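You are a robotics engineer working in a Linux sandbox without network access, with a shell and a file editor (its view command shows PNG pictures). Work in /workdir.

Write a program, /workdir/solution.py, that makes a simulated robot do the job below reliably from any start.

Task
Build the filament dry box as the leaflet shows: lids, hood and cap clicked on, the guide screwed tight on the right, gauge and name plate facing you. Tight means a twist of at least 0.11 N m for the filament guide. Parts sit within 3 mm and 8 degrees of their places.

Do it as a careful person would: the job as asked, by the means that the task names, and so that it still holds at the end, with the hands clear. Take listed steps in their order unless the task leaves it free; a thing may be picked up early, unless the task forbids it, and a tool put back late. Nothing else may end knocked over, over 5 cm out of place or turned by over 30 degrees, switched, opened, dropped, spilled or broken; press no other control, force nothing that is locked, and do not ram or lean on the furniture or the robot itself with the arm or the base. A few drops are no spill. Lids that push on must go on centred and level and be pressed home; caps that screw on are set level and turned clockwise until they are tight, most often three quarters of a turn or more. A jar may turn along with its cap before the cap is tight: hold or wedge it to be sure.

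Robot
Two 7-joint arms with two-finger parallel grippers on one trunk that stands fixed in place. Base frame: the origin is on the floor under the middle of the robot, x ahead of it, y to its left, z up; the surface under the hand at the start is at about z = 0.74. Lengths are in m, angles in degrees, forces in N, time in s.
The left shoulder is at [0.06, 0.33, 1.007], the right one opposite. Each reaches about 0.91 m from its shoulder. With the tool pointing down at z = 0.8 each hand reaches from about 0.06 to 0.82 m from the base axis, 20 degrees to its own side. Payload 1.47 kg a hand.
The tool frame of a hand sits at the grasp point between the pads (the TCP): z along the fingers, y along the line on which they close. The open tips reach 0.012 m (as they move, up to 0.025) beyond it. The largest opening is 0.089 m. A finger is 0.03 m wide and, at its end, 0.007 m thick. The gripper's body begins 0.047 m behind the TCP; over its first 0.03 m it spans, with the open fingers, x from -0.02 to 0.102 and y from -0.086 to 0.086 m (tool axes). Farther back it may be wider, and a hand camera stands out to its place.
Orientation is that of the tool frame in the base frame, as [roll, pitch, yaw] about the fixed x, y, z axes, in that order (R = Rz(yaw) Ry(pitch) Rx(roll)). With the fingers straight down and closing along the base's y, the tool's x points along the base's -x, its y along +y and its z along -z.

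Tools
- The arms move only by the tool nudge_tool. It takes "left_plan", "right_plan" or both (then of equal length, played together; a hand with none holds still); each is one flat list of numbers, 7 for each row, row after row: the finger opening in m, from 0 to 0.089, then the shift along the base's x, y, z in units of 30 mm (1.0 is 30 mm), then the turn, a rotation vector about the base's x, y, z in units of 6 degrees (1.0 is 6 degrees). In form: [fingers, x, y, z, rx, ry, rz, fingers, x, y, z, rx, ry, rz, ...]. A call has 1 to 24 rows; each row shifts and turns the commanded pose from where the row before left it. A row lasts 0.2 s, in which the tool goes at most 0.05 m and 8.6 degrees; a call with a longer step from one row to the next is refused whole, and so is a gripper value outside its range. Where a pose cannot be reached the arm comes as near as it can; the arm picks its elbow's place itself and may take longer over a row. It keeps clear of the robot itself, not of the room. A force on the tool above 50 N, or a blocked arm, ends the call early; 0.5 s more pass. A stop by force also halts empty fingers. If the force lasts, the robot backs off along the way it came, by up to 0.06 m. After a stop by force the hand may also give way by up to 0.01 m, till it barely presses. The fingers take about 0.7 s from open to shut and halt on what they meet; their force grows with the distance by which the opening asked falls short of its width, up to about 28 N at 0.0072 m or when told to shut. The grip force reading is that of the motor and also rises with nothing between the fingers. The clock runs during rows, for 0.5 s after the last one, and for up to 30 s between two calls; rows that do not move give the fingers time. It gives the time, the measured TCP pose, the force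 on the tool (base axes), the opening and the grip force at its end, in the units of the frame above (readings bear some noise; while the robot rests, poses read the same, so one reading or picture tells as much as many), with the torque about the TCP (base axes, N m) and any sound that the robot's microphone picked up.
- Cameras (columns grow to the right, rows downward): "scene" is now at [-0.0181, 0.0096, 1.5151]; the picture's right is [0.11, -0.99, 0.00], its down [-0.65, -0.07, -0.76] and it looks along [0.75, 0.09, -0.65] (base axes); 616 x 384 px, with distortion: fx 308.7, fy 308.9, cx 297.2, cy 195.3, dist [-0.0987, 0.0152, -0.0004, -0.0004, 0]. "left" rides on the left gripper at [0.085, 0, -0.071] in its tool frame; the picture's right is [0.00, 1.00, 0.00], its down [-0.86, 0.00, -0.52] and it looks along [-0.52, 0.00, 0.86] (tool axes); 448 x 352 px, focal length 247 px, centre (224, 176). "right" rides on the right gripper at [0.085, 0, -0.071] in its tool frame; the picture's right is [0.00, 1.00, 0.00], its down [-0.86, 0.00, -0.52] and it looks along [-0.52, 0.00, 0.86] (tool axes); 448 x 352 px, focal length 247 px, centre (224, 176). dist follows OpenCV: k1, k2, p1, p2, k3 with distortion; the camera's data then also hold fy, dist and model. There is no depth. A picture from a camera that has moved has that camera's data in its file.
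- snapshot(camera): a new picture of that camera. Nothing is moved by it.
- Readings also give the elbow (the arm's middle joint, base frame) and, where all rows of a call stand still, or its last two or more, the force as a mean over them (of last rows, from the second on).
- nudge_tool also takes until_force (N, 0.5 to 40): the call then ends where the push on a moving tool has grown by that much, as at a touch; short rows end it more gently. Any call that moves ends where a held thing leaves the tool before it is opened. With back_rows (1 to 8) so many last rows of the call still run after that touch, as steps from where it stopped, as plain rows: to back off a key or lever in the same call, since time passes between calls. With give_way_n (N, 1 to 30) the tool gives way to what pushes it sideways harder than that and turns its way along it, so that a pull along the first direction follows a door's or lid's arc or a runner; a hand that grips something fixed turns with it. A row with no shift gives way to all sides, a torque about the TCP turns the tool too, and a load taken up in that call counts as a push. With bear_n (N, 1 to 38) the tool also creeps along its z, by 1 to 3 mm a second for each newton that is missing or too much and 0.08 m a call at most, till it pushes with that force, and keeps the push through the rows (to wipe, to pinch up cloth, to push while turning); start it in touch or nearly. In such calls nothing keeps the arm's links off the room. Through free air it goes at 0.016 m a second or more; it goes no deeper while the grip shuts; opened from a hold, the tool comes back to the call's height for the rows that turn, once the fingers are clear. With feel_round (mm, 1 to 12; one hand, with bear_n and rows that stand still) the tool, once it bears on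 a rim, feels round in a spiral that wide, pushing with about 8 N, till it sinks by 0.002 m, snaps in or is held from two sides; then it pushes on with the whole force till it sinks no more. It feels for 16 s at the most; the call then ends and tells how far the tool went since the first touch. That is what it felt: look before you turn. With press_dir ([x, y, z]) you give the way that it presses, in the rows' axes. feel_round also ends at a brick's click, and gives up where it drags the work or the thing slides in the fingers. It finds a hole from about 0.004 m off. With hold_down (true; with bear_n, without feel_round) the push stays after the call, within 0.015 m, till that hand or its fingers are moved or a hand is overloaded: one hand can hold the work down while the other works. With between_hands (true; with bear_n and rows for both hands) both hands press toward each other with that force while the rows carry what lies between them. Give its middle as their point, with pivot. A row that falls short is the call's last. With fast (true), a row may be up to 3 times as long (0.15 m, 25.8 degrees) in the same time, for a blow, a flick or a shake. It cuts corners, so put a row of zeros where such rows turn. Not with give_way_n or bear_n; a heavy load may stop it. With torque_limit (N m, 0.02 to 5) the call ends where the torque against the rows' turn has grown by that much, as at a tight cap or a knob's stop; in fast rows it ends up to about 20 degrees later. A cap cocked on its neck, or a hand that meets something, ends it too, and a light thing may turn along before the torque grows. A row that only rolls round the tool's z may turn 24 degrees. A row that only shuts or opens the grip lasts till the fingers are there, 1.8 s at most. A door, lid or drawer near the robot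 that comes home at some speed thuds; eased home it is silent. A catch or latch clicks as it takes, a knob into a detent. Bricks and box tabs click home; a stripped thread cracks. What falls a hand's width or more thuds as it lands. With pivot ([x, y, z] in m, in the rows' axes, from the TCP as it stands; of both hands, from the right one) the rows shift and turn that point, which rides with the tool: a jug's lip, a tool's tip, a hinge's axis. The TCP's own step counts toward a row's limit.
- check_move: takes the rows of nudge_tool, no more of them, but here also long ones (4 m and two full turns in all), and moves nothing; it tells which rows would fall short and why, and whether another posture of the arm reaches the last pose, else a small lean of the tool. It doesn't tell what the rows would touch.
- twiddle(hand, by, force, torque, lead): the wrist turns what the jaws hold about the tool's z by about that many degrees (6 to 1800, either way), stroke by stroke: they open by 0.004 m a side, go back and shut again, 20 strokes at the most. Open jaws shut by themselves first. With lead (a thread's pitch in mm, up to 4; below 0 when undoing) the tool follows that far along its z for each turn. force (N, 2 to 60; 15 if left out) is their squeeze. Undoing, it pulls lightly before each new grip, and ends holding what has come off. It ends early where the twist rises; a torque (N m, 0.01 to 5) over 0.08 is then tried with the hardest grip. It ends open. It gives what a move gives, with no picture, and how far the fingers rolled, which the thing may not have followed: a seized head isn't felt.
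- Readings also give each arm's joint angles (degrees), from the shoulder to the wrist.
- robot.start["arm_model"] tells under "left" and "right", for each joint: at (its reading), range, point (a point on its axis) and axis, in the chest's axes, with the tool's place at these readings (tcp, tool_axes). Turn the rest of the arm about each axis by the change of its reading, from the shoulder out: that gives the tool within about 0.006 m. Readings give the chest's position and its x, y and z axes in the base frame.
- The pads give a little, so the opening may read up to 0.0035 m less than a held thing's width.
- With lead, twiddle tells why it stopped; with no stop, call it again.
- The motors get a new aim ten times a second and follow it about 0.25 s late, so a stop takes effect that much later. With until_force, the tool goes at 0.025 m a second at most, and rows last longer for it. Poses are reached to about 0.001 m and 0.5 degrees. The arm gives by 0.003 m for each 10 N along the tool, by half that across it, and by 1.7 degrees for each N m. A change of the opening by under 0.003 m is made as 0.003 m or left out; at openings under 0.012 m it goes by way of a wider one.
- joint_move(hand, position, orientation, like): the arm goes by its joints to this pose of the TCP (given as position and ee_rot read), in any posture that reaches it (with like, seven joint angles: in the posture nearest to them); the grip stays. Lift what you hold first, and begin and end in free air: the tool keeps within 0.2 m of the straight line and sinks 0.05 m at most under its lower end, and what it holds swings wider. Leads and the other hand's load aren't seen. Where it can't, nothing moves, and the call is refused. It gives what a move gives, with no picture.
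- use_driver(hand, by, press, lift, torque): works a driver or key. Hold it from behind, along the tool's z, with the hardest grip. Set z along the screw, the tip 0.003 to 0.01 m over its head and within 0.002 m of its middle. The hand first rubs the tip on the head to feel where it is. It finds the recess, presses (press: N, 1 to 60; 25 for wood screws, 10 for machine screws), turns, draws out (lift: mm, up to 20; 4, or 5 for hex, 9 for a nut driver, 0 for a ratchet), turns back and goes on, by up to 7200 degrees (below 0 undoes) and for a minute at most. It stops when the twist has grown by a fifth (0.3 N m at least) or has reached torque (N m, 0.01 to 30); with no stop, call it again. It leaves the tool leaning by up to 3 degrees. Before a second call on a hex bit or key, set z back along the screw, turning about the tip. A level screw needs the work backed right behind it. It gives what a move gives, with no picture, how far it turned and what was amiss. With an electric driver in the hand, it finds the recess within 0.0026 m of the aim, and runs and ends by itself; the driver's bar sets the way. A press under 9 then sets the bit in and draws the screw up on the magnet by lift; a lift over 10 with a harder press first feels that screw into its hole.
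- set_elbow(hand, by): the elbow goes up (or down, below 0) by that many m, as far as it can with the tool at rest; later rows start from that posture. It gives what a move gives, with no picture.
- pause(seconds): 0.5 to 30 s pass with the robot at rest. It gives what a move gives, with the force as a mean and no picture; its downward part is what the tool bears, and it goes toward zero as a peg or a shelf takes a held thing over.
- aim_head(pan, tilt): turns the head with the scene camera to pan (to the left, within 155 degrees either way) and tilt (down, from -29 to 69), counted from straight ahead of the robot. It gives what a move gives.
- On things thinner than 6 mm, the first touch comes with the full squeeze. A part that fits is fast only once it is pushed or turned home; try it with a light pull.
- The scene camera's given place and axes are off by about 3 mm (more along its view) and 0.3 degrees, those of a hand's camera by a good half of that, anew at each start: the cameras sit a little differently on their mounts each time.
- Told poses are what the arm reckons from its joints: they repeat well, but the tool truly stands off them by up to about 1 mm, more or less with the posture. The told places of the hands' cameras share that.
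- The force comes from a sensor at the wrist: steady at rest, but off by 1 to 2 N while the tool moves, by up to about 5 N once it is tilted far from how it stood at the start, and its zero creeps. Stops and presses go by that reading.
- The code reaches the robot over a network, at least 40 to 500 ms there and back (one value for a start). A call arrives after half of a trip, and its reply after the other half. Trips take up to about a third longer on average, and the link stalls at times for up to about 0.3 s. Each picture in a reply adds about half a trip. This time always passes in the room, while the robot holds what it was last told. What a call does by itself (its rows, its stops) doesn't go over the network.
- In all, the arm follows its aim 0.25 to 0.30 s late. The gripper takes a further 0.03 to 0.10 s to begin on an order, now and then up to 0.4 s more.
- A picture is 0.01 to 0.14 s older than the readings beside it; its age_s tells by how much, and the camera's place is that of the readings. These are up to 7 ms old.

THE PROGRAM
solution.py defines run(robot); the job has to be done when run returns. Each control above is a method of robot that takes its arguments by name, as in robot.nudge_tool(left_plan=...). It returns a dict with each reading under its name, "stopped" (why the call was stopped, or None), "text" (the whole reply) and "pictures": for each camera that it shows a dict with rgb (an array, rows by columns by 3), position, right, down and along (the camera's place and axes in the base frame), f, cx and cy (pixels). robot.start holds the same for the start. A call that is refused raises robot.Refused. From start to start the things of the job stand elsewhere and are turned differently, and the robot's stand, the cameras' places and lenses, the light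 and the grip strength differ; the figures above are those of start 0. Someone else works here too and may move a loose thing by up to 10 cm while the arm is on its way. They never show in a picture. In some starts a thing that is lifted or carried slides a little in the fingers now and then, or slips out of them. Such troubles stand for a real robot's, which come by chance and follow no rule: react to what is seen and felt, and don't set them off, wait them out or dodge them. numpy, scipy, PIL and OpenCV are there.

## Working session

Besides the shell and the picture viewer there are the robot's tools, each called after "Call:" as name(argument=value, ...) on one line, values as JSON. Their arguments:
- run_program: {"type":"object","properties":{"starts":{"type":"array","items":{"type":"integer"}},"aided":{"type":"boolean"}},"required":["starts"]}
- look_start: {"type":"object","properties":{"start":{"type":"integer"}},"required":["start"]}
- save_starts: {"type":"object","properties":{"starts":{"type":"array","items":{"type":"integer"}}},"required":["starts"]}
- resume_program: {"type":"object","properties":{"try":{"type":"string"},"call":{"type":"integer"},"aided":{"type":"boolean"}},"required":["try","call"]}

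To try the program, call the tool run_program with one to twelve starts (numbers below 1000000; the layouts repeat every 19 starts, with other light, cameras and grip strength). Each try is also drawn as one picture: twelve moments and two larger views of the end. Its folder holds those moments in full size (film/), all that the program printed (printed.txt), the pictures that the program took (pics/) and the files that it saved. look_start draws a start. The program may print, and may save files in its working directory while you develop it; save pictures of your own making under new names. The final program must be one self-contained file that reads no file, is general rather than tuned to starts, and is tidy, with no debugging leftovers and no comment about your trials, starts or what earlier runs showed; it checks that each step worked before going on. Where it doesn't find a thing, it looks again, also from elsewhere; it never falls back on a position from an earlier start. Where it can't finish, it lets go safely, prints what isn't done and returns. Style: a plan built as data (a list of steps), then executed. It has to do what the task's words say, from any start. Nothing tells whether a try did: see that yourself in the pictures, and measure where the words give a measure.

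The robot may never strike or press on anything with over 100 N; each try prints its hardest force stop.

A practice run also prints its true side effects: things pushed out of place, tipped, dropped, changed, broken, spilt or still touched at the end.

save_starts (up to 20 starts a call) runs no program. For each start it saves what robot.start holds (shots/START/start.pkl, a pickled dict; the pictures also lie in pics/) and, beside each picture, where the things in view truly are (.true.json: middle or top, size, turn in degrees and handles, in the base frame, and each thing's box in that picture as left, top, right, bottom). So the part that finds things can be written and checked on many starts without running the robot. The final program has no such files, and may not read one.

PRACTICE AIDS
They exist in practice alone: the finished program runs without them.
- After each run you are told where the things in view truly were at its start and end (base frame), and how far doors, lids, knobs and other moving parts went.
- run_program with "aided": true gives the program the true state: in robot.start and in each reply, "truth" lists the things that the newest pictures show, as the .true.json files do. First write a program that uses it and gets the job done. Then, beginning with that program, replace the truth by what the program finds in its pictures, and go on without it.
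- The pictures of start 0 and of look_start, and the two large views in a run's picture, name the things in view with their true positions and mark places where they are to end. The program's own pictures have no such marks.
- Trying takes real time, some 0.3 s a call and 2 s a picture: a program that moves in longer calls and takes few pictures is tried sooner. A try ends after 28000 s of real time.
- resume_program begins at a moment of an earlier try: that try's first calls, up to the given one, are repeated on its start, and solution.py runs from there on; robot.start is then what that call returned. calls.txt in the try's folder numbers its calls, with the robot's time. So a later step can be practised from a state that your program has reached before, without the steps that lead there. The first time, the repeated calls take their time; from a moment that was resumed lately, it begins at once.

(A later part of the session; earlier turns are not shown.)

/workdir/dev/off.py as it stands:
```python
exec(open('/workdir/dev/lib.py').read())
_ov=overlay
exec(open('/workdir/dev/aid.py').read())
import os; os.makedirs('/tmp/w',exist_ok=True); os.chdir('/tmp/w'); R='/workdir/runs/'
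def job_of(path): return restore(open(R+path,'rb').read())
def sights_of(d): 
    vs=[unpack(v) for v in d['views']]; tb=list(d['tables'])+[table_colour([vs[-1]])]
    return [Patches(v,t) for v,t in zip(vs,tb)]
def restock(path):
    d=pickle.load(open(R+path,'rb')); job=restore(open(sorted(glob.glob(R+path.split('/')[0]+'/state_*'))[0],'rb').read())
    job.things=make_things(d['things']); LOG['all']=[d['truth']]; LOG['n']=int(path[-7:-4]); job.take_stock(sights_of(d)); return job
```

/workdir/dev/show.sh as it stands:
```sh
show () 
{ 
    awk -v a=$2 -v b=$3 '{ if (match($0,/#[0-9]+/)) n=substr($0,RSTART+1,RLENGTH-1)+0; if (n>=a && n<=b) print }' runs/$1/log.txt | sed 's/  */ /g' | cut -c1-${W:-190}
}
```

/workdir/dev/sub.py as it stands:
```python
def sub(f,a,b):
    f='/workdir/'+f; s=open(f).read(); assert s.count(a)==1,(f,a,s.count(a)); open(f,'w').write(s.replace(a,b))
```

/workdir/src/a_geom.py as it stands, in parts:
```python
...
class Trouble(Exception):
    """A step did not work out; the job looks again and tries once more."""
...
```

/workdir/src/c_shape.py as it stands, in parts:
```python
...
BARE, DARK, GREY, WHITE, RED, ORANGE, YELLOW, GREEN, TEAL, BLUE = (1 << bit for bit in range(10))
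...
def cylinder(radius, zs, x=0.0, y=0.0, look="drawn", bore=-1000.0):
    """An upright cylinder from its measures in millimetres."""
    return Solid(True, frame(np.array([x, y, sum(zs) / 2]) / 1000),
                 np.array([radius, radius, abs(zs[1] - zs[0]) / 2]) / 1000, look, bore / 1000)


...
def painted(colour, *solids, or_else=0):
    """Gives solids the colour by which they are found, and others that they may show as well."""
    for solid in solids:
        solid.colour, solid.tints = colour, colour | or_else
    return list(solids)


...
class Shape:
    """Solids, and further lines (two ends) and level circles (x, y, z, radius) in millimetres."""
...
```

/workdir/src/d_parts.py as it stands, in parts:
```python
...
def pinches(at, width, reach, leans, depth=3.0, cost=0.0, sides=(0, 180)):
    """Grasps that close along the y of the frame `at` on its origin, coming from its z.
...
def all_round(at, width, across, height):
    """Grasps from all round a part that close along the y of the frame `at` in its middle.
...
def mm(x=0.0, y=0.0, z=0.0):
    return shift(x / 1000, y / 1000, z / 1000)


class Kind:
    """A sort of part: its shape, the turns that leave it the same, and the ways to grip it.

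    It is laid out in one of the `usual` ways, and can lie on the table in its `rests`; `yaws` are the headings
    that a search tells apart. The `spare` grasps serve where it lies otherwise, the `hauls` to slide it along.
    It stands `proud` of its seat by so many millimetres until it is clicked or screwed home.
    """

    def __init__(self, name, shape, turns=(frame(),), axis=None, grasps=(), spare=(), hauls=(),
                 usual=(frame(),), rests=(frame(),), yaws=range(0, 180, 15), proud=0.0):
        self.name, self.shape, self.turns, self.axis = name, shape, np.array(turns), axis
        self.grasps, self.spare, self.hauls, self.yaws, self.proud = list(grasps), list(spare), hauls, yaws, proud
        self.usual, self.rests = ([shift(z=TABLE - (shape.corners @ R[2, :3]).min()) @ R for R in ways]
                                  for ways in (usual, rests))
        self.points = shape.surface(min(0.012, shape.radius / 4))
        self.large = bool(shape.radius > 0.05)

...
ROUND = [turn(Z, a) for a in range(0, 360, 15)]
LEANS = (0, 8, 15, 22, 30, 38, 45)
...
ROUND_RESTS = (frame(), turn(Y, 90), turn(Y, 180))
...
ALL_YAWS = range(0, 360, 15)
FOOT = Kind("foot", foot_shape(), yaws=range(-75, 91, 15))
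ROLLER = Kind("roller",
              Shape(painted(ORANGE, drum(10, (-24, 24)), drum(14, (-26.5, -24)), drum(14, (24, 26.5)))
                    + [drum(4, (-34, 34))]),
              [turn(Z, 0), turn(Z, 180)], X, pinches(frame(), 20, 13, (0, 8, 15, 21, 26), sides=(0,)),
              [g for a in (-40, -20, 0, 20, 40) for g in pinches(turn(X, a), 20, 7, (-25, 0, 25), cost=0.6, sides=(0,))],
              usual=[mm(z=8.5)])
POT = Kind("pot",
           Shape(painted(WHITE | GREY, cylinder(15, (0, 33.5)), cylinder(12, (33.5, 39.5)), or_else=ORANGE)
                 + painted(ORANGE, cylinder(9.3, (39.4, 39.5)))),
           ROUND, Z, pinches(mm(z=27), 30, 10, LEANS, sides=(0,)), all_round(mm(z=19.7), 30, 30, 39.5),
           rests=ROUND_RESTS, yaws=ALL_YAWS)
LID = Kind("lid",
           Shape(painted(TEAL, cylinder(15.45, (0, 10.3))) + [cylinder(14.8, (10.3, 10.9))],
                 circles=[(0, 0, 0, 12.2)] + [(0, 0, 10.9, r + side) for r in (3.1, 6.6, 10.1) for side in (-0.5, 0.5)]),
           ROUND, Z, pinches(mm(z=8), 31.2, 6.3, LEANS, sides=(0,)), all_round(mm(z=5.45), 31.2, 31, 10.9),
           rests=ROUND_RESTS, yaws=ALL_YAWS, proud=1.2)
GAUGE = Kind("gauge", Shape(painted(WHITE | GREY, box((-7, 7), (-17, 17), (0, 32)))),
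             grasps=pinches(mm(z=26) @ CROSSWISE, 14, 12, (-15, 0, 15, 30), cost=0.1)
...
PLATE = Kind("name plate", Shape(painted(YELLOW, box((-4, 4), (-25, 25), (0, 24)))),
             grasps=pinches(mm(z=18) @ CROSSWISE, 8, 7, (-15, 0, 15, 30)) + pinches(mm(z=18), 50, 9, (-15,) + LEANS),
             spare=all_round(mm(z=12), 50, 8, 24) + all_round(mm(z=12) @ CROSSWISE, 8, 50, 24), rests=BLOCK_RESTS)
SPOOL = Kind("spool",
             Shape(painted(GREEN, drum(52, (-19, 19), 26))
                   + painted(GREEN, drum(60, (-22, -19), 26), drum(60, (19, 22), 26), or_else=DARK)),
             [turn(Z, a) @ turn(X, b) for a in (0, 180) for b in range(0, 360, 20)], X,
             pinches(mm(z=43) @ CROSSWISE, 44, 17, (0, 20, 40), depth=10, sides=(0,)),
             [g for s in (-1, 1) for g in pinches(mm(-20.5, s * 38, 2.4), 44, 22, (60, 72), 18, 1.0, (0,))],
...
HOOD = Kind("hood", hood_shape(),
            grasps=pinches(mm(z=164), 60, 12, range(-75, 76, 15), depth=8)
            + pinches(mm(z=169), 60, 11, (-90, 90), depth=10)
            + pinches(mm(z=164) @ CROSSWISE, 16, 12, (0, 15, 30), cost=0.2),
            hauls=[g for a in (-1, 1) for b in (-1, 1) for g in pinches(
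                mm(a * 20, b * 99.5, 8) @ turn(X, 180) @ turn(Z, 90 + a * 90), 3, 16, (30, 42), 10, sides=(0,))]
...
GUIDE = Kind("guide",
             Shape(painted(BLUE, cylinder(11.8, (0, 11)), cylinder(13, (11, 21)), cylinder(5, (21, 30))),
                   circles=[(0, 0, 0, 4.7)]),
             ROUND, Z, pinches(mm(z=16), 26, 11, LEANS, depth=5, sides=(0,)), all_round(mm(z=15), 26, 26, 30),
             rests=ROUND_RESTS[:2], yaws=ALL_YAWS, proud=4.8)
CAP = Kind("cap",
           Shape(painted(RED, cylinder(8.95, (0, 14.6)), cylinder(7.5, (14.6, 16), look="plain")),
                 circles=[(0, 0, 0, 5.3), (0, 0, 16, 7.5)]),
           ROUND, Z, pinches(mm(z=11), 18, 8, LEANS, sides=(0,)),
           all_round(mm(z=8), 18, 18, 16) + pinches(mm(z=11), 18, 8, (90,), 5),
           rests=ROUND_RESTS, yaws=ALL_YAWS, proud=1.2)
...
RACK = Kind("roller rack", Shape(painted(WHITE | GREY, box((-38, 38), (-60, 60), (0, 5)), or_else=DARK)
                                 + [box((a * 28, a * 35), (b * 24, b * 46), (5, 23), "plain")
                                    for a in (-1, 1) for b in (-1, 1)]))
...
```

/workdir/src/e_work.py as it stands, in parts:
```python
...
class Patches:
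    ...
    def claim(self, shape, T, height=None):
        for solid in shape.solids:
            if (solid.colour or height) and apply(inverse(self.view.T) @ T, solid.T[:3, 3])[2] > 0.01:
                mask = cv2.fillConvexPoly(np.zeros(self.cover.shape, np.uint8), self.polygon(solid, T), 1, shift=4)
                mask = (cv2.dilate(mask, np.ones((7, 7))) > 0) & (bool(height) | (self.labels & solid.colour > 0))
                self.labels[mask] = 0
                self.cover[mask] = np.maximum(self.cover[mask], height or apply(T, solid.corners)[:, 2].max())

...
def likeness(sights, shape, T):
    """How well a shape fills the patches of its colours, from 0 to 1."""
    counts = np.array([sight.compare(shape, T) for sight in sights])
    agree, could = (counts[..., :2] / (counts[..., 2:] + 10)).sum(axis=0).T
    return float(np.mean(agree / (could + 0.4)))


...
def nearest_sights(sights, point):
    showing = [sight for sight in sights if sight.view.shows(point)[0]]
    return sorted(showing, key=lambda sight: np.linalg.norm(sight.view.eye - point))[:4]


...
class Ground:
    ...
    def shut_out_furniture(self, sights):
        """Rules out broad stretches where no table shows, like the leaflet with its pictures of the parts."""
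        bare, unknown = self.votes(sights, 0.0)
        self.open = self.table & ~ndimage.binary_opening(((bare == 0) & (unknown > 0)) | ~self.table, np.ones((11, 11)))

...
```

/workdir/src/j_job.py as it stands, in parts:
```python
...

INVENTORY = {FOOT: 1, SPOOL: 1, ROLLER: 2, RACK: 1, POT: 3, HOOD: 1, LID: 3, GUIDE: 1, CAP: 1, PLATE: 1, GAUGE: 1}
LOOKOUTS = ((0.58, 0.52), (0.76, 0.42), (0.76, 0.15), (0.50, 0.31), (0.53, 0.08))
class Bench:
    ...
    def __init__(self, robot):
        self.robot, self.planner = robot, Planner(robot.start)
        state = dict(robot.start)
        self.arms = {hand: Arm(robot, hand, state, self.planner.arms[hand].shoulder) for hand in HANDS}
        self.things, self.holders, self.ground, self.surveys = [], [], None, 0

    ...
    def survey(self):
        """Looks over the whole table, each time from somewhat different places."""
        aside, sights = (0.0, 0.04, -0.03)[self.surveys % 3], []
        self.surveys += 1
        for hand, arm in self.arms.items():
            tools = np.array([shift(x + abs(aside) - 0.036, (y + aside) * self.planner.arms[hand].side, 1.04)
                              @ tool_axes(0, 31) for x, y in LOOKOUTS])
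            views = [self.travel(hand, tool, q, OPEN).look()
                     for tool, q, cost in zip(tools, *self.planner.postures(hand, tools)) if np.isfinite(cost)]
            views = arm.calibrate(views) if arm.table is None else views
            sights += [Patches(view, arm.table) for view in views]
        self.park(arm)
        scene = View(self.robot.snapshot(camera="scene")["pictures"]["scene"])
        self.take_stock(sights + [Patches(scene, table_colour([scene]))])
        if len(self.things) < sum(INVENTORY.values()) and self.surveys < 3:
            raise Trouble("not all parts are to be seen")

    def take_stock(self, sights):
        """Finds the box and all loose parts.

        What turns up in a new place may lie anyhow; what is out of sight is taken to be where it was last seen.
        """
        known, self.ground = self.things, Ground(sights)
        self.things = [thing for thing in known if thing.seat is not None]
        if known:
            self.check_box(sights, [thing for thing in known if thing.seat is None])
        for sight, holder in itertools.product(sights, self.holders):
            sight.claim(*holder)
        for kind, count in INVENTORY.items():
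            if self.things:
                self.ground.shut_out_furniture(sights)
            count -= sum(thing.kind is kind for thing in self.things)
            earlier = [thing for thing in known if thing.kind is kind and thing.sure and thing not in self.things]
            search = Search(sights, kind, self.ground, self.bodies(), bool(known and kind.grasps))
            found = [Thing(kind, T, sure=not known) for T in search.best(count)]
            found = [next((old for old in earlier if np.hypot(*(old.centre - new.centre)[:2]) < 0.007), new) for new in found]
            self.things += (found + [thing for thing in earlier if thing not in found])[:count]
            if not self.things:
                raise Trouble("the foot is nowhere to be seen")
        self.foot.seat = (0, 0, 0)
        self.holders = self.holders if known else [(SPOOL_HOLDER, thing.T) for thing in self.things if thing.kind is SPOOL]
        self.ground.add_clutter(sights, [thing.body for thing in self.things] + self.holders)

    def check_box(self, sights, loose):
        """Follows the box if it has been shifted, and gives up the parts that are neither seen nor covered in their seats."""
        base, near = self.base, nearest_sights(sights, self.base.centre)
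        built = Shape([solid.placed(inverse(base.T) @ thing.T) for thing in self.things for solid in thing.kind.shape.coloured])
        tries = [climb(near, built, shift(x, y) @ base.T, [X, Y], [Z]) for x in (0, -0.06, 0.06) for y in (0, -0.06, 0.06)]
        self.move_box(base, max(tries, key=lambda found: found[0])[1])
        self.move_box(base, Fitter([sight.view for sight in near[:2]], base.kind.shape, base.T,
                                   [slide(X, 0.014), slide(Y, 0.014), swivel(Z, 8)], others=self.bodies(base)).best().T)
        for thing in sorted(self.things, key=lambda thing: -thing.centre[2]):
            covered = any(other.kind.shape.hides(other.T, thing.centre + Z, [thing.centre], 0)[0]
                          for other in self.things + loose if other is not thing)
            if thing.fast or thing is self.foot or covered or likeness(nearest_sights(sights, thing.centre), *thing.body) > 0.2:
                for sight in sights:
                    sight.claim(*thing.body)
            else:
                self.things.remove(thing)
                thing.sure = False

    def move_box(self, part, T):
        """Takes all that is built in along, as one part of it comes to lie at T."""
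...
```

```bash
cd /workdir; . dev/show.sh; W=150 show 041_start145 316 620 | grep -E "plan |examine|face|looking|^==|down left|result" | uniq | head -40
```

```text
== place name plate 316 623.9 cpu 71
 #316 examine name plate
 #336 face name plate marked False turned [178.5 23.2 0. ] err [-0.6 -0.7 0. ] tilt 90/90 yaw 179.3
 #336 plan name plate NONE cpu 17 [605.4 -58.7 744. ]
 #336 plan name plate NONE cpu 16 [605.4 -58.7 744. ]
 #336 plan name plate NONE cpu 15 [605.4 -58.7 744. ]
 #336 plan name plate NONE cpu 17 [605.4 -58.7 744. ]
no way to bring the name plate to its place; looking again
== place name plate 367 784.5 cpu 172
 #370 face name plate marked False turned [-0. 0. 0.4] err [-0.6 -1.1 0. ] tilt 90/90 yaw 179.6
 #370 plan name plate NONE cpu 12 [605.4 -59.1 744. ]
 #370 plan name plate NONE cpu 11 [605.4 -59.1 744. ]
 #370 plan name plate NONE cpu 12 [605.4 -59.1 744. ]
no way to bring the name plate to its place; looking again
== place name plate 401 895.9 cpu 245
 #404 face name plate marked False turned [-0. -0. -0.] err [-0.7 0.1 0. ] tilt 90/90 yaw 179.6
 #404 plan name plate NONE cpu 16 [605.3 -57.9 744. ]
 #404 plan name plate r34 lean 0/0 open 0.074/0.062 q [27 41 0 93 0 46 19] to [ 500. -250. 744.] VIA tilt 90 cpu 5
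 #404 plan hood r19 lean 45/45 open 0.084/0.072 q [-23 64 13 57 33 76 63] to [ 750. -300. 740.] cpu 0
 #413 plan hood r19 lean 45/45 open 0.084/0.072 q [-23 64 13 56 33 76 63] to [ 750. -300. 740.] cpu 0
 #426 down left -0.9
== place name plate 429 970.4 cpu 269
 #433 face name plate marked False turned [-0. -0. -0.] err [-0.5 -0.6 0. ] tilt 90/90 yaw 179.6
 #433 plan name plate r34 lean 0/0 open 0.074/0.062 q [27 41 0 93 0 46 19] to [500. 150. 744.] VIA tilt 90 cpu 5
 #435 plan name plate r34 lean 0/0 open 0.074/0.062 q [27 41 0 93 0 46 19] to [ 550. -250. 744.] VIA tilt 90 cpu 5
 #448 down left -0.6
 #454 face name plate marked False turned [ 0. 0. -0.4] err [-0.5 0. 0. ] tilt 90/90 yaw 179.6
 #454 plan name plate r51 lean 60/30 open 0.074/0.062 q [ 39 34 -4 119 -70 64 150] to [ 550. -250. 740.] VIA tilt 0 cpu 5
 #456 plan name plate r51 lean 60/30 open 0.074/0.062 q [ 38 34 -4 119 -70 64 150] to [ 550. -250. 740.] VIA tilt 0 cpu 5
 #469 down left 0.6
 #471 examine name plate
 #488 face name plate marked False turned [ 0. 0. -0.] err [-0.1 -1. 0. ] tilt 180/0 yaw 179.8
 #488 plan name plate r11 lean 15/15 open 0.074/0.062 q [ -4 23 9 123 21 35 -103] to [643.1 -51.5 749.5] cpu 0
 #492 plan name plate r11 lean 15/15 open 0.074/0.062 q [ -4 23 9 124 21 35 -103] to [643.1 -51.5 749.5] cpu 0
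 #507 down left -0.0
 #514 face name plate marked True turned [180. 0. -0.] err [-0.8 -0.9 -0.5] tilt 180/180 yaw -0.3
 #514 result name plate [-65.6 0.3 33.5] None
== place name plate 515 1166.8 cpu 296
 #515 plan name plate r55 lean 30/60 open 0.074/0.062 q [ 46 36 -21 114 -27 7 -122] to [ 500. -300. 744.] VIA tilt 90 cpu 4
 #519 plan name plate r55 lean 30/60 open 0.074/0.062 q [ 46 36 -21 114 -25 6 -126] to [ 500. -300. 744.] VIA tilt 90 cpu 4
```

```bash
cd /workdir; grep -E "result name|face name" runs/041_start145/log.txt | tail -2 | sed 's/  */ /g'; python3 - <<'E'
exec(open('/workdir/dev/sub.py').read())
sub('src/d_parts.py','''GAUGE = Kind("gauge"''','''JAR = Kind("pot with its lid",
           Shape(painted(TEAL, cylinder(15.45, (33.3, 43.6))) + [cylinder(14.8, (43.6, 44.2))]
                 + painted(WHITE | GREY, cylinder(15, (0, 33.3)), or_else=ORANGE)),
           ROUND, Z, pinches(mm(z=38), 31.2, 12, LEANS, sides=(0,)), all_round(mm(z=22.1), 31, 31, 44.2),
           rests=ROUND_RESTS, yaws=ALL_YAWS, parts=(POT, LID))
GAUGE = Kind("gauge"''')
sub('src/d_parts.py','''yaws=range(0, 180, 15), proud=0.0):''','''yaws=range(0, 180, 15), proud=0.0, parts=()):''')
sub('src/d_parts.py','''        self.large = bool(shape.radius > 0.05)''','''        self.large, self.parts = bool(shape.radius > 0.05), parts or (self,)''')
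sub('src/d_parts.py','''until it is clicked or screwed home.
    """''','''until it is clicked or screwed home.
    It may be made up of other `parts`.
    """''')
sub('src/j_job.py','''INVENTORY = {FOOT: 1, SPOOL: 1, ROLLER: 2, RACK: 1, POT: 3, HOOD: 1, LID: 3, GUIDE: 1, CAP: 1, PLATE: 1, GAUGE: 1}''',
'''INVENTORY = {FOOT: 1, SPOOL: 1, ROLLER: 2, RACK: 1, JAR: 0, POT: 3, HOOD: 1, LID: 3, GUIDE: 1, CAP: 1, PLATE: 1, GAUGE: 1}''')
sub('src/j_job.py','''self.things, self.holders, self.ground, self.surveys = [], [], None, 0''','''self.things, self.holders, self.ground = [], [], None
        self.surveys, self.lids_lost = 0, 0''')
sub('src/j_job.py','''        if len(self.things) < sum(INVENTORY.values()) and self.surveys < 3:
            raise Trouble("not all parts are to be seen")
''','''        if any(self.missing(kind) for kind in INVENTORY) and self.surveys < 3:
            raise Trouble("not all parts are to be seen")

    def missing(self, kind):
        """How many things of a kind are yet to be found. A pot knocked out of the box may still have its lid on."""
        if kind is JAR:
            return min(self.missing(POT), self.lids_lost)
        return INVENTORY[kind] - sum(kind in thing.kind.parts for thing in self.things)
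''')
sub('src/j_job.py','''        self.things = [thing for thing in known if thing.seat is not None]
        if known:
            self.check_box(sights, [thing for thing in known if thing.seat is None])
        for sight, holder in itertools.product(sights, self.holders):
            sight.claim(*holder)
        for kind, count in INVENTORY.items():
            if self.things:
                self.ground.shut_out_furniture(sights)
            count -= sum(thing.kind is kind for thing in self.things)
''','''        self.things = [thing for thing in known if thing.seat is not None]
        if known:
            self.check_box(sights, [thing for thing in known if thing.kind is LID and thing.seat is None])
            self.things += [thing for thing in known if thing.kind is RACK]
        for sight, holder in itertools.product(sights, self.holders + [t.body for t in self.things if t.kind is RACK]):
            sight.claim(*holder)
        for kind in INVENTORY:
            if self.things:
                self.ground.shut_out_furniture(sights)
            count = self.missing(kind)
''')
sub('src/j_job.py','def check_box(self, sights, loose):','def check_box(self, sights, loose_lids):')
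sub('src/j_job.py','''for other in self.things + loose if other is not thing)
            if thing.fast or thing is self.foot or covered or likeness(nearest_sights(sights, thing.centre), *thing.body) > 0.2:
''','''for other in self.things + loose_lids if other is not thing)
            fixed = thing is self.foot or (thing.fast and thing.kind is not LID)
            if fixed or covered or likeness(nearest_sights(sights, thing.centre), *thing.body) > 0.2:
''')
sub('src/j_job.py','''                self.things.remove(thing)
                thing.sure = False
''','''                self.things.remove(thing)
                thing.sure = False
                self.lids_lost += thing.kind is LID and thing.pressed
''')
E
grep -n "holders" src/*.py dev/aid.py dev/off.py | cut -c1-200; sed -n '/^def save_state/,/^def run/p' dev/aid.py | cut -c1-260
```

```text
 #551 face name plate marked True turned [ 0. 0. -0.] err [-0.3 -0.7 0. ] tilt 90/90 yaw -0.6
 #573 result name plate [-63.8 -0.1 9.5] (-65.8, 0, 9.5)
src/j_job.py:16:        self.things, self.holders, self.ground = [], [], None
src/j_job.py:30:        return self.holders + clutter + [thing.body for thing in self.things if thing not in but]
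src/j_job.py:133:        for sight, holder in itertools.product(sights, self.holders + [t.body for t in self.things if t.kind is RACK]):
src/j_job.py:147:        self.holders = self.holders if known else [(SPOOL_HOLDER, thing.T) for thing in self.things if thing.kind is SPOOL]
src/j_job.py:148:        self.ground.add_clutter(sights, [thing.body for thing in self.things] + self.holders)
dev/aid.py:101:    open(f'state_{LOG["n"]:03d}.pkl','wb').write(zlib.compress(pickle.dumps(dict(start=st,n=LOG['n'],things=world(job),fx=[T for _,T in job.holders],ground=job.ground.__dict__,surveys=j
dev/aid.py:112:    job.ground=Ground.__new__(Ground); job.ground.__dict__.update(d['ground']); job.holders=[(SPOOL_HOLDER,T) for T in d['fx']]
def save_state(job):
    st={a:b for a,b in job.robot.start.items() if a!='truth'}; st['pictures']={}
    open(f'state_{LOG["n"]:03d}.pkl','wb').write(zlib.compress(pickle.dumps(dict(start=st,n=LOG['n'],things=world(job),fx=[T for _,T in job.holders],ground=job.ground.__dict__,surveys=job.surveys,arms={h:(a.mount,a.opening,a.table) for h,a in job.arms.items()}
def make_things(L):
    out=[]
    for n,T,*r in L:
        T=frame(T[:3,3],Rotation.from_matrix(T[:3,:3]).as_matrix()); t=Thing(KINDS_BY[n],T,True); out.append(t)
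        if len(r)==1: t.__dict__.update(r[0])
        else: t.seat,t.fast=r[:2]; t.faced|=r[2]
    return out
def restore(blob,robot=None):
    d=pickle.loads(zlib.decompress(blob)); robot=robot or types.SimpleNamespace(start={}); now=robot.start; robot.start=d['start']; LOG['n']=globals().get('STATE_N',d['n'])
    job=Job(robot); job.arms['left'].state.update(now); job.surveys=d['surveys']; job.things=make_things(d['things'])
    job.ground=Ground.__new__(Ground); job.ground.__dict__.update(d['ground']); job.holders=[(SPOOL_HOLDER,T) for T in d['fx']]
    for h,(m,o,t) in d['arms'].items(): job.arms[h].mount,job.arms[h].opening,job.arms[h].table=m,o,t
    return job
def main(job):
    job.carry_out(PLAN); left=job.left(PLAN); print('LEFT',[(s.action,s.kind.name) for s in left]); print('LEFT',len(left),file=sys.__stdout__)
def run(robot):
```

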